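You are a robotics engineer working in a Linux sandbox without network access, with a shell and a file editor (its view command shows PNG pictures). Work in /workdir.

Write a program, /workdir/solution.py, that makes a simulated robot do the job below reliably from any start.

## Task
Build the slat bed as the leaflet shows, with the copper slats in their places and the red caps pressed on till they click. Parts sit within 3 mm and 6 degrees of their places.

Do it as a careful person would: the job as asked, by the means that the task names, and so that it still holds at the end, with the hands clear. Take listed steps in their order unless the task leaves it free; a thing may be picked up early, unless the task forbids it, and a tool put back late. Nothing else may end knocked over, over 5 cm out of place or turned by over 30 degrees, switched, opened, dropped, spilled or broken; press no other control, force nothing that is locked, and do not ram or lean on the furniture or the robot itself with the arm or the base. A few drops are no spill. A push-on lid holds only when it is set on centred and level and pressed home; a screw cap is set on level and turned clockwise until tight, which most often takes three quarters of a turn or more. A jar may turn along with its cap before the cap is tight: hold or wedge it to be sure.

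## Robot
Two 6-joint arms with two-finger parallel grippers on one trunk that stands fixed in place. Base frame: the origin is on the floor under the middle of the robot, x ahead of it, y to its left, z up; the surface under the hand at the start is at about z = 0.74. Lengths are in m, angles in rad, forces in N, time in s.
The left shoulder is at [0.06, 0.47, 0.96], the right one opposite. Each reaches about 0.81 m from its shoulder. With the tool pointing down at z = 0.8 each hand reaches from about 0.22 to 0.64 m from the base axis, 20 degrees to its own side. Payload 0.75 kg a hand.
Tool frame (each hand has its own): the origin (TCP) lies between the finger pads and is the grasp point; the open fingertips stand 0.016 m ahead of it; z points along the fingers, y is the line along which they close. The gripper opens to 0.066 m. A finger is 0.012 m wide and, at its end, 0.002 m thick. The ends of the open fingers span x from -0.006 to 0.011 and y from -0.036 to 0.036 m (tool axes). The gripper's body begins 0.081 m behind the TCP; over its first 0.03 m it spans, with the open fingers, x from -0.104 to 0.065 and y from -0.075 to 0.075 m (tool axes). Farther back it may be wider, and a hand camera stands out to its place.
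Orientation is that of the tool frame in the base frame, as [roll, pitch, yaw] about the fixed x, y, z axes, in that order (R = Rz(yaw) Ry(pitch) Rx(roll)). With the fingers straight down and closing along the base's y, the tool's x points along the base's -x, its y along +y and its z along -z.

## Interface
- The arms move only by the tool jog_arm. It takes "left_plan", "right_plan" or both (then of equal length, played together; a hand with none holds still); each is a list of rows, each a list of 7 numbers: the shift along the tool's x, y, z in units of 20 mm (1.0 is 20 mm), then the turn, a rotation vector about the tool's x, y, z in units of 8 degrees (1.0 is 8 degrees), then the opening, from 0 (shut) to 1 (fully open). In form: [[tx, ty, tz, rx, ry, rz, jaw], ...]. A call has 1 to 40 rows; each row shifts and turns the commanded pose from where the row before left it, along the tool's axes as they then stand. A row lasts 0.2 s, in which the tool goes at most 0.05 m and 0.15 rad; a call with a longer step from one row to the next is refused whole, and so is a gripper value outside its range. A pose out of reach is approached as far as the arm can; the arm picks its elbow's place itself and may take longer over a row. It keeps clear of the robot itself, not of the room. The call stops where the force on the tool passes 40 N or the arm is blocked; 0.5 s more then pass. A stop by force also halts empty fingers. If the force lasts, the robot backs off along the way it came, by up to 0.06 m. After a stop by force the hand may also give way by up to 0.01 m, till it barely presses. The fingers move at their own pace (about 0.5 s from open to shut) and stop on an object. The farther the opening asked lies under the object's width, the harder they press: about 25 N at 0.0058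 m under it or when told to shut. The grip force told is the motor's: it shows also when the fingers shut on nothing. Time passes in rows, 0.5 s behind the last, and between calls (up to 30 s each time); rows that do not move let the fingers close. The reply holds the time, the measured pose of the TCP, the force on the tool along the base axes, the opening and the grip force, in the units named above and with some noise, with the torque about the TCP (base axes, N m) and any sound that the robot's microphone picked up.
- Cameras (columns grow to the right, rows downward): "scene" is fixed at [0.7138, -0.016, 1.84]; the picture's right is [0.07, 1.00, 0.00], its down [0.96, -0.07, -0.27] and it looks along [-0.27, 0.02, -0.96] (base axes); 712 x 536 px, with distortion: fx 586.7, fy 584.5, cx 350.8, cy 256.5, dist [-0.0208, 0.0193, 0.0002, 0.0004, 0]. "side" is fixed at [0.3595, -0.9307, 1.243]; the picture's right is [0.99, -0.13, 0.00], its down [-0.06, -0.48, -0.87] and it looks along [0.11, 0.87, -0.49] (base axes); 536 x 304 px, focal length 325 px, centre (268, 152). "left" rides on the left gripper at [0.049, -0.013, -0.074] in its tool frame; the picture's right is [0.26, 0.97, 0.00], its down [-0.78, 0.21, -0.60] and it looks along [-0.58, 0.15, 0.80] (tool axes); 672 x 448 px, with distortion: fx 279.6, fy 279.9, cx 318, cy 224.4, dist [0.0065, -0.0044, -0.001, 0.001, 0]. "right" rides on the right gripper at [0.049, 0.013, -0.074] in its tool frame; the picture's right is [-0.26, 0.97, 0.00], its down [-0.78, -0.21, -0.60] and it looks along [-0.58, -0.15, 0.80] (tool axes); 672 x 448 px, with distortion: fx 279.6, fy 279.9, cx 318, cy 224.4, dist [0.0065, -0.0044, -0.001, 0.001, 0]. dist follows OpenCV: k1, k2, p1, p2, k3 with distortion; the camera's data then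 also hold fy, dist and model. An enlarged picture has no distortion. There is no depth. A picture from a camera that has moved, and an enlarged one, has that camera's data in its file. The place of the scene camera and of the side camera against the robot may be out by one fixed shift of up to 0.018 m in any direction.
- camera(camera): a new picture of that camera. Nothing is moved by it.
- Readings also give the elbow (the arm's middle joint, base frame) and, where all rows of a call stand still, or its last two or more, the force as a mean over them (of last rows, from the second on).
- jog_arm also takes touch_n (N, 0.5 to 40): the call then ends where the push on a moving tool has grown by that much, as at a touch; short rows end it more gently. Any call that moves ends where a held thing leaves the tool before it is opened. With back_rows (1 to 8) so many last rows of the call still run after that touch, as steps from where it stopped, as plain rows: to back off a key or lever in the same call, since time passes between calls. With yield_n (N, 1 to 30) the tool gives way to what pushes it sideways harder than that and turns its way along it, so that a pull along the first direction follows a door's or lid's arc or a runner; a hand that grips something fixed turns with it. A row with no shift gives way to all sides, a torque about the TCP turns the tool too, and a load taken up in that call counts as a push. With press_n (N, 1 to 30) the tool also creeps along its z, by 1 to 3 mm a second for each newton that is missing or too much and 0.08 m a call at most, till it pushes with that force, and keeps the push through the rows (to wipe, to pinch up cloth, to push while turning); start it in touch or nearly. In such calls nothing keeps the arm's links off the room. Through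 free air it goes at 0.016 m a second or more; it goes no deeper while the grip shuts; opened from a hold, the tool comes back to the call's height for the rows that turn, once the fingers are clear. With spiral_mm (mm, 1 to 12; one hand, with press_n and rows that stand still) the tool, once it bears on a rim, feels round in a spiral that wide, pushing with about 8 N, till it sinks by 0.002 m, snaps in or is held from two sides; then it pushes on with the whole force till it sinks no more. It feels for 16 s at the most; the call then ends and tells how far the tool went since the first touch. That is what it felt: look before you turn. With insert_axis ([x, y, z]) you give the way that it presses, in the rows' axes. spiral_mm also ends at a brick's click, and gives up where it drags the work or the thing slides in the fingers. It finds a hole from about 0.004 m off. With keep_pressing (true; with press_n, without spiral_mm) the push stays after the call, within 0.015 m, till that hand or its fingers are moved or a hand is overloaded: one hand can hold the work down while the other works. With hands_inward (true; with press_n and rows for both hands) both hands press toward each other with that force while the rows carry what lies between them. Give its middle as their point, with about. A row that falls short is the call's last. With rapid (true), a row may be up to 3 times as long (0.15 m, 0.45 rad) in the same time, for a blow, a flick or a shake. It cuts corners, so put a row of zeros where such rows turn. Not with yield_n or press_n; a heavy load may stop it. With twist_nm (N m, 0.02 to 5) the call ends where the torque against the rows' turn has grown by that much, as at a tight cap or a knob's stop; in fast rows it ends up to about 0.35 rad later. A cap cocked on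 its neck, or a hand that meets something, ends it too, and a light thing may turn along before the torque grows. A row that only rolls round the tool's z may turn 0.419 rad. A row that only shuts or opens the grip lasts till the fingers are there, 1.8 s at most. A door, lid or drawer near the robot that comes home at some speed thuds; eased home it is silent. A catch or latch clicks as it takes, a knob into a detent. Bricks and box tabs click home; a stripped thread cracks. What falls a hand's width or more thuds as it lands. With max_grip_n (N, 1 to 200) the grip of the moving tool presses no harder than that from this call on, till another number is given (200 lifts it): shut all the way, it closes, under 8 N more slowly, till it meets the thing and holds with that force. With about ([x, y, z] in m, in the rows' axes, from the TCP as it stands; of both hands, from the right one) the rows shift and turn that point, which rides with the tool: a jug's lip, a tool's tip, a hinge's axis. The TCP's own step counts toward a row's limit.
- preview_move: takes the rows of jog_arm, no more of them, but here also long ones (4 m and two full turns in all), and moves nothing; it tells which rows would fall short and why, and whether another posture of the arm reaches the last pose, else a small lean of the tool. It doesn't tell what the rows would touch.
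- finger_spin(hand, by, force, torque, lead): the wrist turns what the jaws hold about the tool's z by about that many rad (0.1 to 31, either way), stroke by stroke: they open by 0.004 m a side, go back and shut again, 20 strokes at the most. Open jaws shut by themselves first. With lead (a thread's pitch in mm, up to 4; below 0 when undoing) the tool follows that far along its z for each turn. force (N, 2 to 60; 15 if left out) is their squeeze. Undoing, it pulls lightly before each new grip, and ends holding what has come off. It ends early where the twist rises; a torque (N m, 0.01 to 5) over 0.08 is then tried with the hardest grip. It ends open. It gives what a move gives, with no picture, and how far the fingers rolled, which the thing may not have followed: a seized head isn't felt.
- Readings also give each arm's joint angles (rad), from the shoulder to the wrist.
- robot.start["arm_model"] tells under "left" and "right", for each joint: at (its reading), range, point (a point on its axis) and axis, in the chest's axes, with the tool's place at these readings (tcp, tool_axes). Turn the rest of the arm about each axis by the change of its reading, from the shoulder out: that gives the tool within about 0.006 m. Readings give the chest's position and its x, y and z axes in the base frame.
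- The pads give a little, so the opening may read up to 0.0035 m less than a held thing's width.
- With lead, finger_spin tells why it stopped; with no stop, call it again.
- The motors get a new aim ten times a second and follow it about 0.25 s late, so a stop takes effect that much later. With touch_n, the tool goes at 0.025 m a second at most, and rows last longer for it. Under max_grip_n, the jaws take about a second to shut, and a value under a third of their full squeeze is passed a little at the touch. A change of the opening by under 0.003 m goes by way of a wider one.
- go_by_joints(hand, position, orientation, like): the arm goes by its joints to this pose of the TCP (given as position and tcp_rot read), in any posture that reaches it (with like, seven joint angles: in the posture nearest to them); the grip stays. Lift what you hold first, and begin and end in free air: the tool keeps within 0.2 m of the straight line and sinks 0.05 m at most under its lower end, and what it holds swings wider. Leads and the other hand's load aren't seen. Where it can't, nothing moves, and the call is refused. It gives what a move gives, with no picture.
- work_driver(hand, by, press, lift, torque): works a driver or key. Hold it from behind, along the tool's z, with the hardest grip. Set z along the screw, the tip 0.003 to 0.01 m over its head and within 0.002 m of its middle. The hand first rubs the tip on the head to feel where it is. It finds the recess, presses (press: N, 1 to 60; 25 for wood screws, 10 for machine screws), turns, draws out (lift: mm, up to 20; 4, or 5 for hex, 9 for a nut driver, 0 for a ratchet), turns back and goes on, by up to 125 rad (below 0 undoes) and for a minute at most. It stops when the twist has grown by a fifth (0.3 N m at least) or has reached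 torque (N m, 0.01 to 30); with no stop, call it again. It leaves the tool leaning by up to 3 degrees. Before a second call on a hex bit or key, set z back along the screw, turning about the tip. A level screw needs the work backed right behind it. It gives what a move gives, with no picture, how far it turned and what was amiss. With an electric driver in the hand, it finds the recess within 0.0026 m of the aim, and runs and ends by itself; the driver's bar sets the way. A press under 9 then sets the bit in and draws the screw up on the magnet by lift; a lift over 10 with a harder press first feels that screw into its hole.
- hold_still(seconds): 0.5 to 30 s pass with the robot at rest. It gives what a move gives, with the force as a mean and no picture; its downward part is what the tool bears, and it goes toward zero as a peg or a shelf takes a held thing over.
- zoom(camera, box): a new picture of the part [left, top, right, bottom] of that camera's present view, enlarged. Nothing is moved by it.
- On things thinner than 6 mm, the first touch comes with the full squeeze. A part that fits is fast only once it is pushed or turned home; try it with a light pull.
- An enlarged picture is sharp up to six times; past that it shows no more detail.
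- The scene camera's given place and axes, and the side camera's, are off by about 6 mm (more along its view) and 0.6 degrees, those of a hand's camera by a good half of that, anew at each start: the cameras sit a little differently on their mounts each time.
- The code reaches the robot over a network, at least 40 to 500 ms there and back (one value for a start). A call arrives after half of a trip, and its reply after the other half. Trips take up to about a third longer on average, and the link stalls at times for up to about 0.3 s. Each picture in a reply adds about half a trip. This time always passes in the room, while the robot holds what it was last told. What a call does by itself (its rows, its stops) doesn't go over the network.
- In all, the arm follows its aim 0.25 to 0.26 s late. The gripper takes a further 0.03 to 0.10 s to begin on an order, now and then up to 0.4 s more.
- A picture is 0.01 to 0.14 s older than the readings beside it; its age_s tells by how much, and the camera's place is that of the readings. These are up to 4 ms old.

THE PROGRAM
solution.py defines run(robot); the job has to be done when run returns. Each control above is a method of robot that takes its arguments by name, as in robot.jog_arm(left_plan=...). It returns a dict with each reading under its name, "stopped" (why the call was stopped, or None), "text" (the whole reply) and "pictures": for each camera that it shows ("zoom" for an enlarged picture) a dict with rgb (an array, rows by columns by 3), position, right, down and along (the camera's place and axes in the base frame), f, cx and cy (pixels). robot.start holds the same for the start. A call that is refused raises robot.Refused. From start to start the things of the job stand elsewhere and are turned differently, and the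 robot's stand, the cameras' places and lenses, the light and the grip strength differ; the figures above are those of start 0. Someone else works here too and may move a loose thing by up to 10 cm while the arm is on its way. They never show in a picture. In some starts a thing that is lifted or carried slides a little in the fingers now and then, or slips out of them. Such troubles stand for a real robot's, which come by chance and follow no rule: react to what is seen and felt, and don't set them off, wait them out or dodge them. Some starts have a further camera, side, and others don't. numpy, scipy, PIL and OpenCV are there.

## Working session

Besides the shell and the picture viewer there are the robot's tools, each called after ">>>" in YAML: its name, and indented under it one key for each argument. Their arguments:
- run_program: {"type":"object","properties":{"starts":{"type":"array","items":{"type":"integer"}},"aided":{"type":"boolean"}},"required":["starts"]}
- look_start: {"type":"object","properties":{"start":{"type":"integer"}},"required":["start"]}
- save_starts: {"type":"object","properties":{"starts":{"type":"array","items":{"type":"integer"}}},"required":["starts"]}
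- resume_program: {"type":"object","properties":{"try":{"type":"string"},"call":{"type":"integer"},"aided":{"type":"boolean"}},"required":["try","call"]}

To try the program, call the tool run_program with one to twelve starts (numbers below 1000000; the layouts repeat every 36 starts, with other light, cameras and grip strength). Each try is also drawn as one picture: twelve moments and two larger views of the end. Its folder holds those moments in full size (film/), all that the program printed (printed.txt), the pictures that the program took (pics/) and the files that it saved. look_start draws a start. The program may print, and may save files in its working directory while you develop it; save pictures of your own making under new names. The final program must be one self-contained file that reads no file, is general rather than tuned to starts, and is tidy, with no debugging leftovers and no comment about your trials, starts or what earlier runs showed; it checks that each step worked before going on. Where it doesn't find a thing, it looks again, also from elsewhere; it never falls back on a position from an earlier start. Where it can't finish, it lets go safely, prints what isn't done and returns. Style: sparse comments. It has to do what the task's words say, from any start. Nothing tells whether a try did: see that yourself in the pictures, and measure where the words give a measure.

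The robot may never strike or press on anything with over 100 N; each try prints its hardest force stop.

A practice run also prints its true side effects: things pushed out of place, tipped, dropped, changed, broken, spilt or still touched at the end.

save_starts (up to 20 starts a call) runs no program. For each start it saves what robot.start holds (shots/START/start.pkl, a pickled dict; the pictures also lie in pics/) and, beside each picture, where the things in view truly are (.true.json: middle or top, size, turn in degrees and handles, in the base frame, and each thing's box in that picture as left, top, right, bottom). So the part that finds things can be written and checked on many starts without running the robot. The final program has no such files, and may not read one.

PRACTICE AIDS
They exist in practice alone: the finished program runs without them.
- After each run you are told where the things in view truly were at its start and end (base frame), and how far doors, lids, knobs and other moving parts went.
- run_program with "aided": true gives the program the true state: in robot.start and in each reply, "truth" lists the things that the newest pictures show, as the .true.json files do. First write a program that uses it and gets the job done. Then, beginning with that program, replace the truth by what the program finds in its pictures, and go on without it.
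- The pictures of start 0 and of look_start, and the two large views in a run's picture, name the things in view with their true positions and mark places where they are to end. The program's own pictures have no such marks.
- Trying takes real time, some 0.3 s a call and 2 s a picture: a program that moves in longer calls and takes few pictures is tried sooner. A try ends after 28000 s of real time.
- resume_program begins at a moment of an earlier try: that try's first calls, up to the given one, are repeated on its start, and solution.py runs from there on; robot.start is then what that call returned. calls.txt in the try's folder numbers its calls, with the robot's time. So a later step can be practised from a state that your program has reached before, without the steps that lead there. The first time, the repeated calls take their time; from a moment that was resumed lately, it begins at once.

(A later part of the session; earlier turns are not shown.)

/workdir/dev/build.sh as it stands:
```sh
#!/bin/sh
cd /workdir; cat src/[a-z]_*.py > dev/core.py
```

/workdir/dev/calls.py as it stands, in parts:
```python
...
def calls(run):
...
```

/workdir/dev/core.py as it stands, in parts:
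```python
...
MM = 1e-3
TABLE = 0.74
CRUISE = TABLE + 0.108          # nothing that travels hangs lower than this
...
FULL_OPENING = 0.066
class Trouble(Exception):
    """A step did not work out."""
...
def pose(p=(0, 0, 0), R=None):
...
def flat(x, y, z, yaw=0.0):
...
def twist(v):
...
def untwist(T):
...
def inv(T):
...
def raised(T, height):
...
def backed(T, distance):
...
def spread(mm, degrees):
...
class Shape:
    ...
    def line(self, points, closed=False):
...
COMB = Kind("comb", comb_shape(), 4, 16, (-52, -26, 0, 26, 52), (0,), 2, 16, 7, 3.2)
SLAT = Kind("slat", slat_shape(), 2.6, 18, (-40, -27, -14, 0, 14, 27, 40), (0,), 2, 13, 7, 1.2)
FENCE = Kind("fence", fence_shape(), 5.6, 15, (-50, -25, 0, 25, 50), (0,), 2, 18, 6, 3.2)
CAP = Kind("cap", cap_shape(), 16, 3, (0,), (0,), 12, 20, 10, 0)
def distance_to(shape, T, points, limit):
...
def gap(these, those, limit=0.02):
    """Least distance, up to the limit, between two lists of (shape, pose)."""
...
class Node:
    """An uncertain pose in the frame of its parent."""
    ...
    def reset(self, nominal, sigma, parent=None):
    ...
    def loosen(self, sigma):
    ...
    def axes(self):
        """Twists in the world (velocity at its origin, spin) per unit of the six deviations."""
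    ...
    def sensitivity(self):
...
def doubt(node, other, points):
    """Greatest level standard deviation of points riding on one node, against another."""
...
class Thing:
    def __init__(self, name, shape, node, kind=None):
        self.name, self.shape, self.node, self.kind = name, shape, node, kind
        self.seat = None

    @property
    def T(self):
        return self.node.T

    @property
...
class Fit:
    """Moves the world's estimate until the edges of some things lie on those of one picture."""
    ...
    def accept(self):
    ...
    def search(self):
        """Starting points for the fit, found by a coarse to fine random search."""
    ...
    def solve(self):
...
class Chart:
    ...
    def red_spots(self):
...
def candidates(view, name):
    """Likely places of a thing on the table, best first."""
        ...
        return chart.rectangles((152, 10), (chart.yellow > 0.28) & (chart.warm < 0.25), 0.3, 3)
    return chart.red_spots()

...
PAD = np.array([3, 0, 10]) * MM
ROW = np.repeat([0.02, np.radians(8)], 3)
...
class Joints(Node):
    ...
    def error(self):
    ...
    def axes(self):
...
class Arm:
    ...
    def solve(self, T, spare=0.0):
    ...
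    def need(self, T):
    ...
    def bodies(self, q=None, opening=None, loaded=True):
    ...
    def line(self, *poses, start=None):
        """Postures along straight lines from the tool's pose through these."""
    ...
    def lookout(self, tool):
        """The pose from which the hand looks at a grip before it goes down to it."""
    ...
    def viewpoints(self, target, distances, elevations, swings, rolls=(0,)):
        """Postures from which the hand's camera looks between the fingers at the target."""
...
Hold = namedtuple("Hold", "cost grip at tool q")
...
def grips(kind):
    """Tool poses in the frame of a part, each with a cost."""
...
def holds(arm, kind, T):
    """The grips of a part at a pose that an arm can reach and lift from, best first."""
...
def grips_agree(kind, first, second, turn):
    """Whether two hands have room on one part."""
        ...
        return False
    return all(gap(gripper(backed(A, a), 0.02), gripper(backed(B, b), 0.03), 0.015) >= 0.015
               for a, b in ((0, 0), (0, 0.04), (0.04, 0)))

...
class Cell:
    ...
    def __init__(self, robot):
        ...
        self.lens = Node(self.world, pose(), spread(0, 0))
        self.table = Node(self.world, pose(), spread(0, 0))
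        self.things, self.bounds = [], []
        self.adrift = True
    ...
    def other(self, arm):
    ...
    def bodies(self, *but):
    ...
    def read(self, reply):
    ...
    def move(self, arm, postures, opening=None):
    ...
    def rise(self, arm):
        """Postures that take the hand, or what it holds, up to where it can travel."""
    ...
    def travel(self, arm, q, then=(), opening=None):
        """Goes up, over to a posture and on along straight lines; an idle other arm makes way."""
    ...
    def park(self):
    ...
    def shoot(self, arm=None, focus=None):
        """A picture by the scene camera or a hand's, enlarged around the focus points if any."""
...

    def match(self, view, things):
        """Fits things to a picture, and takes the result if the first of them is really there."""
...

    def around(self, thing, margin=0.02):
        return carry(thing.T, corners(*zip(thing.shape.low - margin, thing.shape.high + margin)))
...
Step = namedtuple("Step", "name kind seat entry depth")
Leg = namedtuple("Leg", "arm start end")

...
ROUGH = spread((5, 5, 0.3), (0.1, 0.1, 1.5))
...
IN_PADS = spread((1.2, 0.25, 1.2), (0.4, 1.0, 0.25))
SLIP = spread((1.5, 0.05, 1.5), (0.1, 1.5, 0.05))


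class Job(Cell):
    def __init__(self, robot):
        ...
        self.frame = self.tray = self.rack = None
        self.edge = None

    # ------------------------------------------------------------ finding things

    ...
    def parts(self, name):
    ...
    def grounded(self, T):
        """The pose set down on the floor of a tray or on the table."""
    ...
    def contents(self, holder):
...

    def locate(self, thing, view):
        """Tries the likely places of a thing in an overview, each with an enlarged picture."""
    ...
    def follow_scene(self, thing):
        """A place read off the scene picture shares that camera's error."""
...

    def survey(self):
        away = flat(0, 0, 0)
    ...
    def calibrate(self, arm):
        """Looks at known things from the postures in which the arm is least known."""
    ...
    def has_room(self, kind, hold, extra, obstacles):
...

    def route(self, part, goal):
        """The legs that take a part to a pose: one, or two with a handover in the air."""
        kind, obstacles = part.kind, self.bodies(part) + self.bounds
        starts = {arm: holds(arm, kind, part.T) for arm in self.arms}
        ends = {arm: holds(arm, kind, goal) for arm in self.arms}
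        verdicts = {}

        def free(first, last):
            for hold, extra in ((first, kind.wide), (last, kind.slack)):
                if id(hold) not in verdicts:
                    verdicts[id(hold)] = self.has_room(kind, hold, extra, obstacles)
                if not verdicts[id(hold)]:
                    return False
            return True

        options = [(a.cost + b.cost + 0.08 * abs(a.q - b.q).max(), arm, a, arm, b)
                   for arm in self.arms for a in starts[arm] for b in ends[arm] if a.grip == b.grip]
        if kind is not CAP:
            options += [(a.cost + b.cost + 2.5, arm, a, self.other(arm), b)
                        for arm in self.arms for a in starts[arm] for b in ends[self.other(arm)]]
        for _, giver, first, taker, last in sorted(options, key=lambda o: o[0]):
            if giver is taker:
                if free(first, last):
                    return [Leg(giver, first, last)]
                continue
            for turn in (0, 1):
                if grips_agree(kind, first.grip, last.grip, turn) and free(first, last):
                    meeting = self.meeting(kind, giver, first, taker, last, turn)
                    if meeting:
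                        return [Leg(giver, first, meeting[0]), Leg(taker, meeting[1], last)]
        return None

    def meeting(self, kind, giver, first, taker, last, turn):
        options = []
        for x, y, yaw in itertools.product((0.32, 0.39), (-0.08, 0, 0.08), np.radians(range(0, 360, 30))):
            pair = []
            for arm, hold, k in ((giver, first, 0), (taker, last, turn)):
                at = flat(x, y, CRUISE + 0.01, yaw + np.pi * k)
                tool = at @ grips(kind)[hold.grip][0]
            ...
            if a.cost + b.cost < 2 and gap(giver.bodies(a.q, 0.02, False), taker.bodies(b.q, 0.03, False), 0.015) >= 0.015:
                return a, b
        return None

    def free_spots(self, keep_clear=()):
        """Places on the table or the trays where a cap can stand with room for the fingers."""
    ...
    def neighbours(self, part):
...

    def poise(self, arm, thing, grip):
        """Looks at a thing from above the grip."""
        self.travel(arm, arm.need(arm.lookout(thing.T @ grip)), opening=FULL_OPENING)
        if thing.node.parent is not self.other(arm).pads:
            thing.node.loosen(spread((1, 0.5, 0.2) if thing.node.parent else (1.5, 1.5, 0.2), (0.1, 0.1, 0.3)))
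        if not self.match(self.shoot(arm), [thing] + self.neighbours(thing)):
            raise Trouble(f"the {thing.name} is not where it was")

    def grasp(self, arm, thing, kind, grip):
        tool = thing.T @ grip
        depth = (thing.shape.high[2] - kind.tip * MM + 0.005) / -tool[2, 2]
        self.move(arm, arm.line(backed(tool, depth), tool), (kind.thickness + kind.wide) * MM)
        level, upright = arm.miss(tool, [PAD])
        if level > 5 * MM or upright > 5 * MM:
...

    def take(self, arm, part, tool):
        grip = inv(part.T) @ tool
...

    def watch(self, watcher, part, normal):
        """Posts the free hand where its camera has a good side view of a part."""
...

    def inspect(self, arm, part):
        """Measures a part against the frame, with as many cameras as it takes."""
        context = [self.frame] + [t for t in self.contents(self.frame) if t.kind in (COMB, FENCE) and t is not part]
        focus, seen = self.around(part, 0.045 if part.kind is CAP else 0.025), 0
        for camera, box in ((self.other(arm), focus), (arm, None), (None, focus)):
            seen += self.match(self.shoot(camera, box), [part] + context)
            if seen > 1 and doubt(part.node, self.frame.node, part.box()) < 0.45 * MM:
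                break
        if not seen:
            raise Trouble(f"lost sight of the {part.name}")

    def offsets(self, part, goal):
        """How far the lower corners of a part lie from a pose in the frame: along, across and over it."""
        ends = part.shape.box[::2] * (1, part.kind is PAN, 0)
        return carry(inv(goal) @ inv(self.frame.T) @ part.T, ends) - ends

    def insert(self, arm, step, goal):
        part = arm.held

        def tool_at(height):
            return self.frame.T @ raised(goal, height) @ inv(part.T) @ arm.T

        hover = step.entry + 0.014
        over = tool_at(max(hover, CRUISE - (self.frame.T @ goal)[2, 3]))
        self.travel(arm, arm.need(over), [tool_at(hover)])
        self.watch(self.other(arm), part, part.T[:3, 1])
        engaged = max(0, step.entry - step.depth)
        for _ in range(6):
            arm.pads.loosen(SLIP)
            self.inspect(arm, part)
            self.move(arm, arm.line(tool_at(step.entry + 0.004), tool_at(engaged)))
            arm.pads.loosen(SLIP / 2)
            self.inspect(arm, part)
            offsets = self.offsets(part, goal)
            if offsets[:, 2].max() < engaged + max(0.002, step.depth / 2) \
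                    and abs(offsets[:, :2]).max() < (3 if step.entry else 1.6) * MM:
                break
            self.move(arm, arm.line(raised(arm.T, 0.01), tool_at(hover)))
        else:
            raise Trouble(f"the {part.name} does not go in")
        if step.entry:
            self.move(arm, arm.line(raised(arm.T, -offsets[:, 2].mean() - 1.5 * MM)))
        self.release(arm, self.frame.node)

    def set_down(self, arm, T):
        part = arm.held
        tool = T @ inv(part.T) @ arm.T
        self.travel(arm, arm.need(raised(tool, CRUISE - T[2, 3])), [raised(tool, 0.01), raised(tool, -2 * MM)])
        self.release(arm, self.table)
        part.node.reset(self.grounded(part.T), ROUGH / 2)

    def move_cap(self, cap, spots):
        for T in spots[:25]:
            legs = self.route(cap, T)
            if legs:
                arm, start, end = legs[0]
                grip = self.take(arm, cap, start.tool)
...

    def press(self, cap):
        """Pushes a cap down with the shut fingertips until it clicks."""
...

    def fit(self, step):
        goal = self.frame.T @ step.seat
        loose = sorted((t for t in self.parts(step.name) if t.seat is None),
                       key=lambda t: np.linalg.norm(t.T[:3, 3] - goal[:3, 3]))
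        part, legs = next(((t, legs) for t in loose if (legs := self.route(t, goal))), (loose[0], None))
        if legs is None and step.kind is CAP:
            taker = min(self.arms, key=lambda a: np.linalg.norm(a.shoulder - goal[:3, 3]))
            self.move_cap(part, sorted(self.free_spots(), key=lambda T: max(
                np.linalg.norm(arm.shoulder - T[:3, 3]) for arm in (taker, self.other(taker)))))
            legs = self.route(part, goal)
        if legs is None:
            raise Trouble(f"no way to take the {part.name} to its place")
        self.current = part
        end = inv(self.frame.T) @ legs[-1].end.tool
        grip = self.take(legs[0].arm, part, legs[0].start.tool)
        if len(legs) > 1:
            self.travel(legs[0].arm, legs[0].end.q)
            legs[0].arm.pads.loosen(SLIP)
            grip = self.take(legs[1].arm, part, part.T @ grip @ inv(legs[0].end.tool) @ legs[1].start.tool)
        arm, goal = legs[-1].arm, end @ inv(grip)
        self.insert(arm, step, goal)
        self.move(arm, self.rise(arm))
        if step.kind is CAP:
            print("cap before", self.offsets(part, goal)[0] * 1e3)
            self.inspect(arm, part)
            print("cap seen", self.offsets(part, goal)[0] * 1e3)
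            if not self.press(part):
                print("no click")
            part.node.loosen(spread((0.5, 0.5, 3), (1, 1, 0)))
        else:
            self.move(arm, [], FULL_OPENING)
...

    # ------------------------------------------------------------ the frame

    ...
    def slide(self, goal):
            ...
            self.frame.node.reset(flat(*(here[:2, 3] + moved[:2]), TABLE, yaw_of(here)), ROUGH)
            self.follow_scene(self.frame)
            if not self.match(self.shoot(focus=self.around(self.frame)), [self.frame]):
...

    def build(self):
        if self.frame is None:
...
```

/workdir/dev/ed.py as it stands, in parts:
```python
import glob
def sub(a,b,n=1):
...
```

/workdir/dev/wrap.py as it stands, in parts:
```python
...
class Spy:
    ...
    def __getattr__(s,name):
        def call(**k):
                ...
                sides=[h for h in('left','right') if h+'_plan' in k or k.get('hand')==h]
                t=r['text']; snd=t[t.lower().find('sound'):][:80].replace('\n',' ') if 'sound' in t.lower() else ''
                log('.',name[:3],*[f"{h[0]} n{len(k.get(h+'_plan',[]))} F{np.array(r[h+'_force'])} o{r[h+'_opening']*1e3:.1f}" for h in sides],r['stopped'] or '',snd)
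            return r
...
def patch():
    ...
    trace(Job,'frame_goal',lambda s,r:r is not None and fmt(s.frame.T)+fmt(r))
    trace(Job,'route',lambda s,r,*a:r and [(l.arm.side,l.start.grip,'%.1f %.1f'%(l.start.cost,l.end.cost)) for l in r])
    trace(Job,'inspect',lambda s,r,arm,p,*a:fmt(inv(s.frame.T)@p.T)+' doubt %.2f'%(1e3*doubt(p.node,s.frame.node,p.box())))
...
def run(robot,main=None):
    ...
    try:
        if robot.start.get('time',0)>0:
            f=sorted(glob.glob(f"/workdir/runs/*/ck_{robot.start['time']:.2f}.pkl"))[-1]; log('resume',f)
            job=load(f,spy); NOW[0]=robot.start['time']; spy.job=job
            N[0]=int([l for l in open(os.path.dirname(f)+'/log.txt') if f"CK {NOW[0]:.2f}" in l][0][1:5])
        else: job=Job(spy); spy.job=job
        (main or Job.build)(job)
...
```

View /tmp/m.jpg

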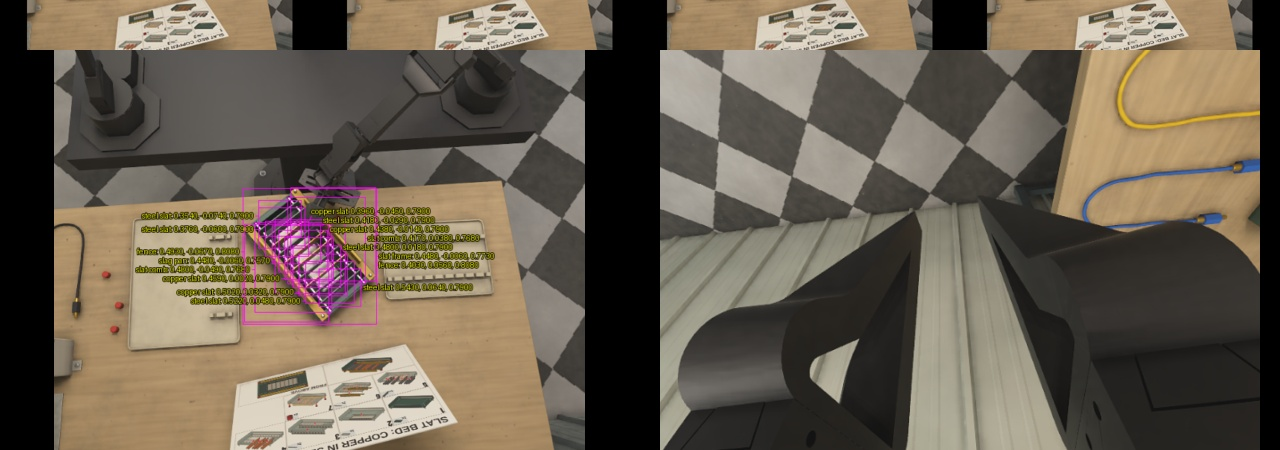

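```bash
cd /workdir; cat > dev/shares.py <<'EOF'
import sys,re,glob,collections,numpy as np
G=collections.defaultdict(list); low=[]
for f in sorted(sum((glob.glob(f'/workdir/runs/{r}*/log.txt') for r in sys.argv[2:]),[])):
    for l in open(f):
        m=re.search(r'fit (\d+_\d+) (\w+) f(\d+) ([a-z ]+):([\d.]+)/(\d+)',l)
        if m:
            cam='scene' if m[2]=='scene' else 'own' if int(m[3])<300 else 'zoom'
            G[m[4].split()[-1],cam].append((float(m[5]),int(m[6])))
            if float(m[5])<float(sys.argv[1]): low.append(f.split('/')[-2][:11].replace('_start','/')+' '+m[1]+' '+cam+' '+m[4].split()[-1]+' '+m[5]+'/'+m[6])
for k,v in sorted(G.items()):
    v=np.array(v); print(k,len(v),np.percentile(v[:,0],[0,10,50,90]).round(2),np.percentile(v[:,1],[0,10,50]).round())
print('; '.join(low[:60]))
EOF
python dev/shares.py 0.58 021; python - <<'EOF'
import sys; sys.path.insert(0,'/workdir/dev')
from calls import *
C=calls('/workdir/runs/021_start3')
print(C[-1][3]['text']); print(np.array(C[-1][2]['right_plan'])[:11]); print(C[-2][3]['right_position'])
EOF
```

```text
('cap', 'own') 2 [0.77 0.78 0.81 0.84] [28. 28. 28.]
('cap', 'scene') 16 [0.73 0.74 0.79 0.82] [29. 30. 32.]
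('comb', 'own') 31 [0.63 0.67 0.75 0.81] [105. 106. 115.]
('comb', 'scene') 1 [0.86 0.86 0.86 0.86] [132. 132. 132.]
('comb', 'zoom') 24 [0.73 0.74 0.75 0.8 ] [323. 333. 352.]
('fence', 'own') 35 [0.57 0.77 0.83 0.87] [125. 125. 135.]
('fence', 'scene') 17 [0.81 0.89 0.92 0.95] [ 92. 138. 161.]
('fence', 'zoom') 30 [0.43 0.82 0.85 0.87] [122. 186. 221.]
('frame', 'own') 48 [0.67 0.73 0.79 0.82] [175. 206. 262.]
('frame', 'scene') 16 [0.78 0.8  0.82 0.85] [376. 378. 400.]
('pan', 'own') 16 [0.52 0.56 0.72 0.83] [ 90. 101. 139.]
('pan', 'scene') 4 [0.65 0.65 0.66 0.69] [304. 311. 327.]
('pan', 'zoom') 12 [0.67 0.69 0.81 0.86] [198. 205. 244.]
('rack', 'scene') 4 [0.64 0.65 0.68 0.7 ] [306. 309. 330.]
('slat', 'own') 87 [0.61 0.69 0.76 0.85] [69. 72. 90.]
('slat', 'zoom') 64 [0.32 0.67 0.77 0.86] [111. 136. 159.]
('tray', 'scene') 4 [0.69 0.7  0.72 0.77] [344. 344. 344.]
021/3 0074_032 own pan 0.55/91; 021/3 0077_034 own pan 0.52/90; 021/7 0078_034 own pan 0.57/116; 021/7 0326_124 zoom slat 0.32/137; 021/7 0447_191 zoom fence 0.43/197; 021/7 0448_192 own fence 0.57/126
time: 224.0
left_position: [0.3613, 0.1868, 0.8895]
left_tcp_rot: [-2.995, 0.471, 1.714]
left_force: [-1.9, 0.4, -0.9]
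left_ft_torque: [-0.09, -0.26, 0.12]
left_opening: 0.0659
left_grasp_force: 0.0
left_joint angles: [0.541, 0.227, 0.0, 1.96, 0.614, 0.867, -1.307]
left_elbow: [0.1646, 0.4055, 1.2383]
right_position: [0.491, -0.3086, 0.8869]
right_tcp_rot: [-3.075, 0.224, -3.083]
right_force: [0.4, 0.2, 3.2]
right_ft_torque: [-0.15, 0.12, -0.01]
right_opening: 0.0
right_grasp_force: 21.8
right_joint angles: [0.419, 0.347, 0.0, 1.712, -0.178, 0.906, 0.466]
right_elbow: [0.2027, -0.4041, 1.219]
right joints allow a turn about the tool's z of: [2.443, -3.491]
chest position: [0.0, -0.0, 0.9602]
chest axes: [[1.0, 0.0, 0.0], [0.0, 1.0, 0.0], [0.0, 0.0, 1.0]]
stopped in row 9 (right hand): the held thing left the tool; the commanded pose is now the measured one
[[-0.5  0.  -1.  -0.1 -0.2  0.   0. ]
 [-0.2 -0.  -0.6  0.  -0.   0.   0. ]
 [-0.2 -0.1 -0.8  0.  -0.   0.   0. ]
 [-0.2 -0.1 -0.9  0.  -0.   0.   0. ]
 [-0.2 -0.1 -0.9  0.  -0.   0.   0. ]
 [-0.2 -0.1 -0.8  0.  -0.   0.   0. ]
 [-0.1 -0.1 -0.5  0.  -0.   0.   0. ]
 [-0.  -0.  -0.2  0.   0.   0.   0. ]
 [ 0.2  0.3  0.6  0.1  0.2 -0.   0. ]
 [-0.2  0.7 -0.1  0.  -0.  -0.1  0. ]
 [-0.3  1.1 -0.1 -0.  -0.  -0.   0. ]]
[0.4862, -0.3068, 0.7854]
```

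```bash
cd /workdir; PYTHONPATH=dev python - <<'EOF'
from ed import *
sub('(-50, -25, 0, 25, 50), (0,), 2, 18, 6, 3.2)','(-50, -25, 0, 25, 50), (0,), 2, 18, 6, 1.7)')
sub('''        self.seat = None

    @property
    def T(self):
        return self.node.T
''','''        self.seat, self.homes = None, []

    @property
    def T(self):
        return self.node.T
''')
between('    def match(self, view, things):','    def around(','''    def match(self, view, things, leeway=None):
        """Fits things to a picture, and takes the result if the first of them is really there.

        A poor fit is tried again with the leeway: nodes and how much further they may have moved."""
        main, fit = things[0], Fit(view, things, self.all_bodies)
        for node, sigma in leeway or ():
            if fit.count[main] >= 8 and fit.share[main] < 0.66:
                tight = self.world.cov.copy()
                node.loosen(sigma)
                wider = Fit(view, things, self.all_bodies)
                if wider.share[main] > max(0.55, fit.share[main] + 0.08):
                    fit = wider
                else:
                    self.world.cov = tight
        if fit.count[main] < 8 or fit.share[main] < 0.45:
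            return False
        fit.accept()
        return True

''')
sub('''Leg = namedtuple("Leg", "arm start end")''','''# turn: the turn of the part, among those that leave it alike, in which the hand takes it
Leg = namedtuple("Leg", "arm turn end")''')
sub('''SLIP = spread((1.5, 0.05, 1.5), (0.1, 1.5, 0.05))
''','''SLIP = spread((1.5, 0.05, 1.5), (0.1, 1.5, 0.05))
SETTLE = spread(1.5, (1.5, 0.7, 0.7))
''')
sub('''        self.edge = None

''','''        self.edge = self.part = None

''')
between('    def locate(self, thing, view):','    def survey(self):','''    def places(self, thing, view):
        """Where an overview shows what may be the thing, on the table or a tray."""
        twins = [t for t in self.parts(thing.name) if t is not thing and t.T[2, 3] > TABLE - 0.01]
        old = thing.T
        for T in sorted(candidates(view, thing.name), key=lambda T: np.linalg.norm(T[:2, 3] - old[:2, 3]) > 0.15):
            if any(distance_to(*t.body, raised(T, 0.008)[None, :3, 3], 0.02) < 0.012 for t in twins):
                continue
            if thing.kind:
                T = self.grounded(T)
                if T[0, 3] < self.edge or gap([(thing.shape, raised(T, 0.002))], self.bounds + [self.rack.body]) <= 0:
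                    continue
            ahead = (self.frame.T[:3, 3] - T[:3, 3]) @ T[:3, 1] if thing is self.tray else old[:3, 0] @ T[:3, 0]
            yield T if ahead >= 0 else T @ flat(0, 0, 0, np.pi)

    def locate(self, thing, view, arm):
        """Tries the places where a thing has been and those an overview suggests, each with an enlarged picture."""
        old, parent = thing.node.local, thing.node.parent
        for T, holder in thing.homes + [(T, None) for T in self.places(thing, view)]:
            thing.node.reset(T, 2 * SETTLE if holder else ROUGH * (1, 1, 1, 1, 1, thing.kind is not CAP), holder)
            if holder is None:
                self.follow(thing, arm.camera if arm else self.scene)
            context = self.contents(thing) + [t for t in self.things if t.node is holder]
            if self.match(self.shoot(arm, self.around(thing, 0.03)), [thing] + context):
                return True
        thing.node.reset(old, ROUGH, parent)
        return False

    def follow(self, thing, camera):
        """A place read off a picture shares that camera's error."""
        eye, at, S = camera.T[:3, 3], thing.T[:3, 3], camera.sensitivity()
        shift = S[:3] + np.cross(S[3:].T, at).T
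        shift -= np.outer((at - eye) / (at - eye)[2], shift[2])
        shift -= np.outer(np.cross((0, 0, 1), at), S[5])
        G = np.eye(len(self.world.x))
        G[thing.node.slots] += np.linalg.solve(thing.node.axes(), np.vstack([shift, np.zeros((2, len(G))), S[5]]))
        self.world.cov = G @ self.world.cov @ G.T

    def overviews(self):
        """Pictures of the table: by the scene camera, then from above by each free hand."""
        for _ in range(2):
            self.park()
            yield self.shoot(), None
        for arm, side in itertools.product(self.arms, (0.08, 0.35)):
            target = np.array([self.edge + 0.2, side * arm.outward, TABLE])
            options = [q for q in arm.viewpoints(target, (0.42, 0.35), (70, 55), (0, -30, 30))
                       if gap(arm.bodies(q), self.bounds) > 0.015]
            if options and not arm.held:
                self.travel(arm, options[0], opening=FULL_OPENING)
                yield self.shoot(arm), arm

    def find(self, *missing):
        for view, arm in self.overviews():
            missing = [thing for thing in missing if not self.locate(thing, view, arm)]
            if not missing:
                return
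        raise Trouble(f"cannot find the {missing[0].name}")

''')
sub('self.follow_scene(self.frame)','self.follow(self.frame, self.scene)')
sub('''    return chart.red_spots()''','''    return chart.red_spots() if name == "cap" else []''')
between('    def route(self, part, goal):','    def meeting(','''    def route(self, part, goal):
        """The legs that take a part to a pose: one, or two with a handover in the air."""
        kind, obstacles = part.kind, self.bodies(part) + self.bounds
        starts = {arm: holds(arm, kind, part.T) for arm in self.arms}
        ends = {arm: holds(arm, kind, goal) for arm in self.arms}
        verdicts = {}
        for arm in self.arms:
            if arm.held is part:
                slid = [np.linalg.norm(untwist(inv(part.T @ T) @ arm.T) / ROW) for T, _ in grips(kind)]
                hold = Hold(0, int(np.argmin(slid)), part.T, arm.T, arm.q)
                starts, verdicts = {arm: [hold], self.other(arm): []}, {id(hold): True}

        def free(first, last):
            for hold, extra in ((first, kind.wide), (last, kind.slack)):
                if id(hold) not in verdicts:
                    verdicts[id(hold)] = self.has_room(kind, hold, extra, obstacles)
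                if not verdicts[id(hold)]:
                    return False
            return True

        options = [(a.cost + b.cost + 0.08 * abs(a.q - b.q).max(), arm, a, arm, b)
                   for arm in self.arms for a in starts[arm] for b in ends[arm] if a.grip == b.grip]
        if kind is not CAP:
            options += [(a.cost + b.cost + 2.5, arm, a, self.other(arm), b)
                        for arm in self.arms for a in starts[arm] for b in ends[self.other(arm)]]
        for _, giver, first, taker, last in sorted(options, key=lambda o: o[0]):
            if giver is taker:
                if free(first, last):
                    return [Leg(giver, inv(part.T) @ first.at, last)]
                continue
            for turn in (0, 1):
                if grips_agree(kind, first.grip, last.grip, turn) and free(first, last):
                    meeting = self.meeting(kind, giver, first, taker, last, turn)
                    if meeting:
                        return [Leg(giver, inv(part.T) @ first.at, meeting), Leg(taker, flat(0, 0, 0, np.pi * turn), last)]
        return None

''')
sub('''                return a, b
        return None''','''                return a
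        return None''')
between('    def poise(self, arm, thing, grip):','    def grasp(','''    def poise(self, arm, thing, grip):
        """Looks at a thing from above the grip."""
        self.travel(arm, arm.need(arm.lookout(thing.T @ grip)), opening=FULL_OPENING)
        giver = self.other(arm)
        if giver.held is thing:
            node, sigma = giver.pads, SLIP
        else:
            node, sigma = thing.node, spread((1, 0.5, 0.2) if thing.node.parent else (1.5, 1.5, 0.2), (0.1, 0.1, 0.3))
        node.loosen(sigma)
        if not self.match(self.shoot(arm), [thing] + self.neighbours(thing), [(node, 4 * sigma)]):
            raise Trouble(f"the {thing.name} is not where it was")

''')
between('    def take(self, arm, part, tool):','    def watch(','''    def take(self, arm, part, turn, number):
        grip, giver = grips(part.kind)[number][0], self.other(arm)
        self.poise(arm, part, turn @ grip)
        if giver.held is not part:
            part.homes = [(part.node.local, part.node.parent)]
        self.grasp(arm, part, part.kind, turn @ grip)
        slide = untwist(inv(part.T @ turn @ grip) @ arm.T) * (1, 0, 1, 0, 1, 0)
        arm.pads.reset(pose(PAD), IN_PADS, arm.tool)
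        part.node.reset(inv(grip @ twist(slide) @ pose(PAD)), spread(0, 0), arm.pads)
        arm.held = part
        if giver.held is part:
            giver.held = None
            self.move(giver, [], (part.kind.thickness + part.kind.wide) * MM)
            self.move(giver, giver.line(backed(giver.T, 0.08)))

    def fetch(self, part, legs):
        """Takes a part and hands it on if need be. Returns the hand that then has it."""
        self.part = part
        for arm, turn, end in legs:
            if arm.held is not part:
                self.take(arm, part, turn, end.grip)
            if arm is not legs[-1].arm:
                self.travel(arm, end.q)
        return arm

    def release(self, arm, holder=None):
        part, arm.held = arm.held, None
        part.node.reset(part.T if holder is None else inv(holder.T) @ part.T, SETTLE, holder)
        self.move(arm, [], (part.kind.thickness + part.kind.slack) * MM)

''')
between('    def inspect(self, arm, part):','    def offsets(','''    def inspect(self, arm, part):
        """Measures a part against the frame, with as many cameras as it takes."""
        context = [self.frame] + [t for t in self.contents(self.frame) if t.kind in (COMB, FENCE) and t is not part]
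        focus, seen = self.around(part, 0.045 if part.kind is CAP else 0.025), 0
        node, sigma = (arm.pads, SLIP) if arm.held else (part.node, SETTLE)
        node.loosen(sigma)
        for camera, box in ((self.other(arm), focus), (arm, None), (None, focus)):
            seen += self.match(self.shoot(camera, box), [part] + context, [(node, 2.5 * sigma), (node, 6 * sigma)])
            if seen > 1 and doubt(part.node, self.frame.node, part.box()) < 0.45 * MM:
                break
        if not seen:
            raise Trouble(f"lost sight of the {part.name}")

''')
between('    def insert(self, arm, step, goal):','    def press(','''    def insert(self, arm, step, goal):
        """Lowers the held part into its seat; where it catches, lifts it and aims off by what it missed."""
        part, aim = arm.held, np.zeros(6)

        def tool_at(height):
            return self.frame.T @ raised(goal @ twist(aim), height) @ inv(part.T) @ arm.T

        hover, engaged = step.entry + 0.014, max(0, step.entry - step.depth)
        over = tool_at(max(hover, CRUISE - (self.frame.T @ goal)[2, 3]))
        self.travel(arm, arm.need(over), [tool_at(hover)])
        self.watch(self.other(arm), part, part.T[:3, 1])
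        part.homes.append((goal, self.frame.node))
        for _ in range(8):
            self.inspect(arm, part)
            self.move(arm, arm.line(tool_at(step.entry + 0.004), tool_at(engaged)))
            self.inspect(arm, part)
            offsets, miss = self.offsets(part, goal), untwist(inv(self.frame.T @ goal) @ part.T)
            if offsets[:, 2].max() < engaged + max(0.002, step.depth / 2) \\
                    and abs(offsets[:, :2]).max() < (3 if step.entry else 1.6) * MM:
                home = raised(arm.T, -offsets[:, 2].mean() - 1.5 * MM)
                if step.entry:
                    self.move(arm, arm.line(home))
                if arm.miss(home, [PAD])[1] < 6 * MM or step.kind is CAP:
                    return self.release(arm, self.frame.node)
            miss[0] -= np.clip(miss[4] / np.radians(2), -1, 1) * MM
            aim = np.clip(aim - miss * (0.6, 0.6, 0, 0, 0, 0.5), -spread(4, 1), spread(4, 1))
            self.move(arm, arm.line(raised(arm.T, 0.01), tool_at(hover)))
        raise Trouble(f"the {part.name} does not go in")

    def set_down(self, arm, T):
        part = arm.held
        tool = T @ inv(part.T) @ arm.T
        self.travel(arm, arm.need(raised(tool, CRUISE - T[2, 3])), [raised(tool, 0.01), raised(tool, -2 * MM)])
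        self.release(arm)
        part.node.reset(self.grounded(part.T), ROUGH / 2)

    def move_cap(self, cap, spots):
        for T in spots[:25]:
            legs = self.route(cap, T)
            if legs:
                return self.set_down(self.fetch(cap, legs), legs[0].end.at)
        raise Trouble("no place to stand a cap")

''')
between('    def fit(self, step):','    # ------------------------------------------------------------ the frame','''    def fit(self, step):
        goal = self.frame.T @ step.seat
        loose = [arm.held for arm in self.arms if arm.held] or [t for t in self.parts(step.name) if t.seat is None]
        loose.sort(key=lambda t: (t is not self.part, np.linalg.norm(t.T[:3, 3] - goal[:3, 3])))
        part, legs = next(((t, legs) for t in loose if (legs := self.route(t, goal))), (loose[0], None))
        if legs is None and step.kind is CAP:
            self.move_cap(part, sorted(self.free_spots(), key=lambda T: max(
                np.linalg.norm(arm.shoulder - T[:3, 3]) for arm in self.arms)))
            legs = self.route(part, goal)
        if legs is None:
            raise Trouble(f"no way to take the {part.name} to its place")
        goal = inv(self.frame.T) @ legs[-1].end.at
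        arm = self.fetch(part, legs)
        self.insert(arm, step, goal)
        self.move(arm, self.rise(arm))
        if step.kind is CAP:
            print("cap before", self.offsets(part, goal)[0] * 1e3)
            self.inspect(arm, part)
            print("cap seen", self.offsets(part, goal)[0] * 1e3)
            if not self.press(part):
                print("no click")
            part.node.loosen(spread((0.5, 0.5, 3), (1, 1, 0)))
        else:
            self.move(arm, [], FULL_OPENING)
        self.inspect(arm, part)
        if abs(self.offsets(part, goal)).max() > 2.5 * MM and step.kind is not CAP:
            raise Trouble(f"the {part.name} does not sit right")
        part.seat, self.part = goal, None

''')
between('    def build(self):',None,'''    def recover(self):
        """Frees the hands after a step went wrong, and makes sure of the frame and the part in question."""
        for arm in self.arms:
            arm.busy = False
            if arm.held and arm.opening < arm.held.kind.thickness * MM / 3:
                arm.held.node.reset(self.grounded(arm.held.T), ROUGH)
                arm.held = None
        for arm in self.arms:
            if not arm.held and arm.asked < FULL_OPENING:
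                self.move(arm, [], min(FULL_OPENING, max(arm.asked, arm.opening + 0.007)))
        self.park()
        doubtful = [self.frame]
        if self.part and not any(arm.held for arm in self.arms):
            holders = [node for _, node in self.part.homes] + [self.part.node.parent]
            doubtful += [t for t in (self.tray, self.rack) if t.node in holders] + [self.part]
        for thing in doubtful:
            leeway = [(thing.node, ROUGH if thing.node.parent is None else 3 * SETTLE)]
            if not self.match(self.shoot(focus=self.around(thing)), [thing] + self.contents(thing), leeway):
                self.find(thing)

    def attempt(self, action, *args):
        troubles = []
        while len(troubles) < 7:
            try:
                if troubles:
                    self.recover()
                return action(*args)
            except Trouble as trouble:
                troubles.append(trouble)
        raise troubles[-1]

    def build(self):
        if self.frame is None:
            self.survey()
            for arm in self.arms:
                self.calibrate(arm)
        if len(self.todo) == 19:
            self.attempt(self.place_frame)
        while self.todo:
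            self.attempt(self.fit, self.todo[0])
            self.todo.pop(0)
        self.park()


def run(robot):
    job = Job(robot)
    job.build()
''')
sub("        self.table = Node(self.world, pose(), spread(0, 0))\n","")
EOF
sh dev/build.sh; python - <<'EOF'
s=open('/workdir/dev/wrap.py').read()
s=s.replace("job=load(f,spy); NOW","job=load(f,spy); job.__dict__.setdefault('part',None); [t.__dict__.setdefault('homes',[]) for t in job.things]; NOW")
s=s.replace("l.start.grip,'%.1f %.1f'%(l.start.cost,l.end.cost)","l.end.grip,'%.1f'%l.end.cost")
s=s.replace("t=r['text']; snd=t[t.lower().find('sound'):][:80].replace('\\n',' ') if 'sound' in t.lower() else ''","snd=' | '.join(l for l in r['text'].split('\\n') if not l.startswith(('time','left','right','chest','stopped')))[:120]")
open('/workdir/dev/wrap.py','w').write(s)
EOF
grep -n "snd=" dev/wrap.py; cat solution.py; grep -n "^291 \|^292 " runs/021_start0/calls.txt
```

```text
45:                snd=' | '.join(l for l in r['text'].split('\n') if not l.startswith(('time','left','right','chest','stopped')))[:120]
import sys; sys.path.insert(0,'/workdir/dev')
import wrap
def run(robot): wrap.run(robot)
291:291 558.5 s camera
292:292 563.1 s jog_arm
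```

```bash
cd /workdir; python - <<'EOF'
s=open('/workdir/dev/wrap.py').read()
i=s.index("        if robot.start.get('time',0)>0:"); j=s.index("        else: job=Job(spy)")
s=s[:i]+'''        if robot.start.get('time',1)>0:
            f=open('/workdir/dev/resume.txt').read().strip(); log('resume',f); NOW[0]=float(f.split('ck_')[1][:-4])
            job=load(f,spy); job.__dict__.setdefault('part',None); [t.__dict__.setdefault('homes',[]) for t in job.things]; spy.job=job
            N[0]=int([l for l in open(os.path.dirname(f)+'/log.txt') if f"CK {NOW[0]:.2f}" in l][0][1:5])
'''+s[j:]
open('/workdir/dev/wrap.py','w').write(s)
EOF
echo /workdir/runs/021_start0/ck_558.10.pkl > dev/resume.txt
```

```text
(no output)
```

>>> resume_program:
  try: "021_start0"
  call: 291

```text
start 0: the program ran to its end; ended at 1042 s after 177 calls; force stops 0; side effects: none; picture: runs/022_start0/film.png
truly, at the start (base frame, m): slat frame middle [0.448, -0.006, 0.773], turned -144.0 degrees; slag pan middle [0.537, -0.407, 0.755], turned 0.0 degrees; slat comb middle [0.485, -0.217, 0.768], turned 0.0 degrees; slat comb middle [0.485, -0.247, 0.768], turned 0.0 degrees; steel slat middle [0.477, 0.333, 0.769], turned -1.0 degrees; steel slat middle [0.477, 0.307, 0.769], turned -1.0 degrees; copper slat middle [0.479, 0.437, 0.769], turned -1.0 degrees; steel slat middle [0.476, 0.281, 0.769], turned -1.0 degrees; copper slat middle [0.479, 0.411, 0.769], turned -1.0 degrees; copper slat middle [0.478, 0.385, 0.769], turned -1.0 degrees; steel slat middle [0.476, 0.255, 0.769], turned -1.0 degrees; copper slat middle [0.478, 0.359, 0.769], turned -1.0 degrees; steel slat middle [0.476, 0.229, 0.769], turned -1.0 degrees; steel slat middle [0.475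, 0.203, 0.769], turned -1.0 degrees; fence middle [0.485, -0.29, 0.763], turned 0.0 degrees; fence middle [0.485, -0.335, 0.763], turned 0.0 degrees
truly, at the end (base frame, m): slat frame middle [0.448, -0.006, 0.773], turned -143.0 degrees; slag pan middle [0.448, -0.005, 0.757], turned 37.0 degrees; slat comb middle [0.416, 0.038, 0.768], turned 36.0 degrees; slat comb middle [0.48, -0.049, 0.768], turned 37.0 degrees; steel slat middle [0.544, 0.061, 0.796], turned -53.0 degrees; steel slat middle [0.521, 0.048, 0.79], turned -53.0 degrees; copper slat middle [0.5, 0.033, 0.79], turned -54.0 degrees; steel slat middle [0.48, 0.017, 0.79], turned -53.0 degrees; copper slat middle [0.458, 0.002, 0.79], turned -53.0 degrees; copper slat middle [0.438, -0.014, 0.79], turned -53.0 degrees; steel slat middle [0.417, -0.029, 0.79], turned -53.0 degrees; copper slat middle [0.396, -0.045, 0.79], turned -53.0 degrees; steel slat middle [0.375, -0.06, 0.79], turned -53.0 degrees; steel slat middle [0.354, -0.076, 0.79], turned -53.0 degrees; fence middle [0.367, 0.14, 0.78], turned -5.0 degrees; fence middle [0.547, -0.14, 0.754], turned 44.0 degrees
[304] T: the fingers missed the cap
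cap before [0.7 0.3 3.3]
cap seen [ 2.3  1.2 -2. ]
[339] T: a cap is out of reach
cap before [0.8 0.2 1. ]
cap seen [0.5 0.1 2.6]
no click
[386] T: no way to take the cap to its place
[403] T: no way to take the cap to its place
[416] T: no way to take the cap to its place
[429] T: no way to take the cap to its place
[442] T: no way to take the cap to its place
[455] T: no way to take the cap to its place
[468] T: no way to take the cap to its place
EXC Trouble('no way to take the cap to its place') (1600, 'fit')
calls 468 sim 1042s real 587s todo 3
```

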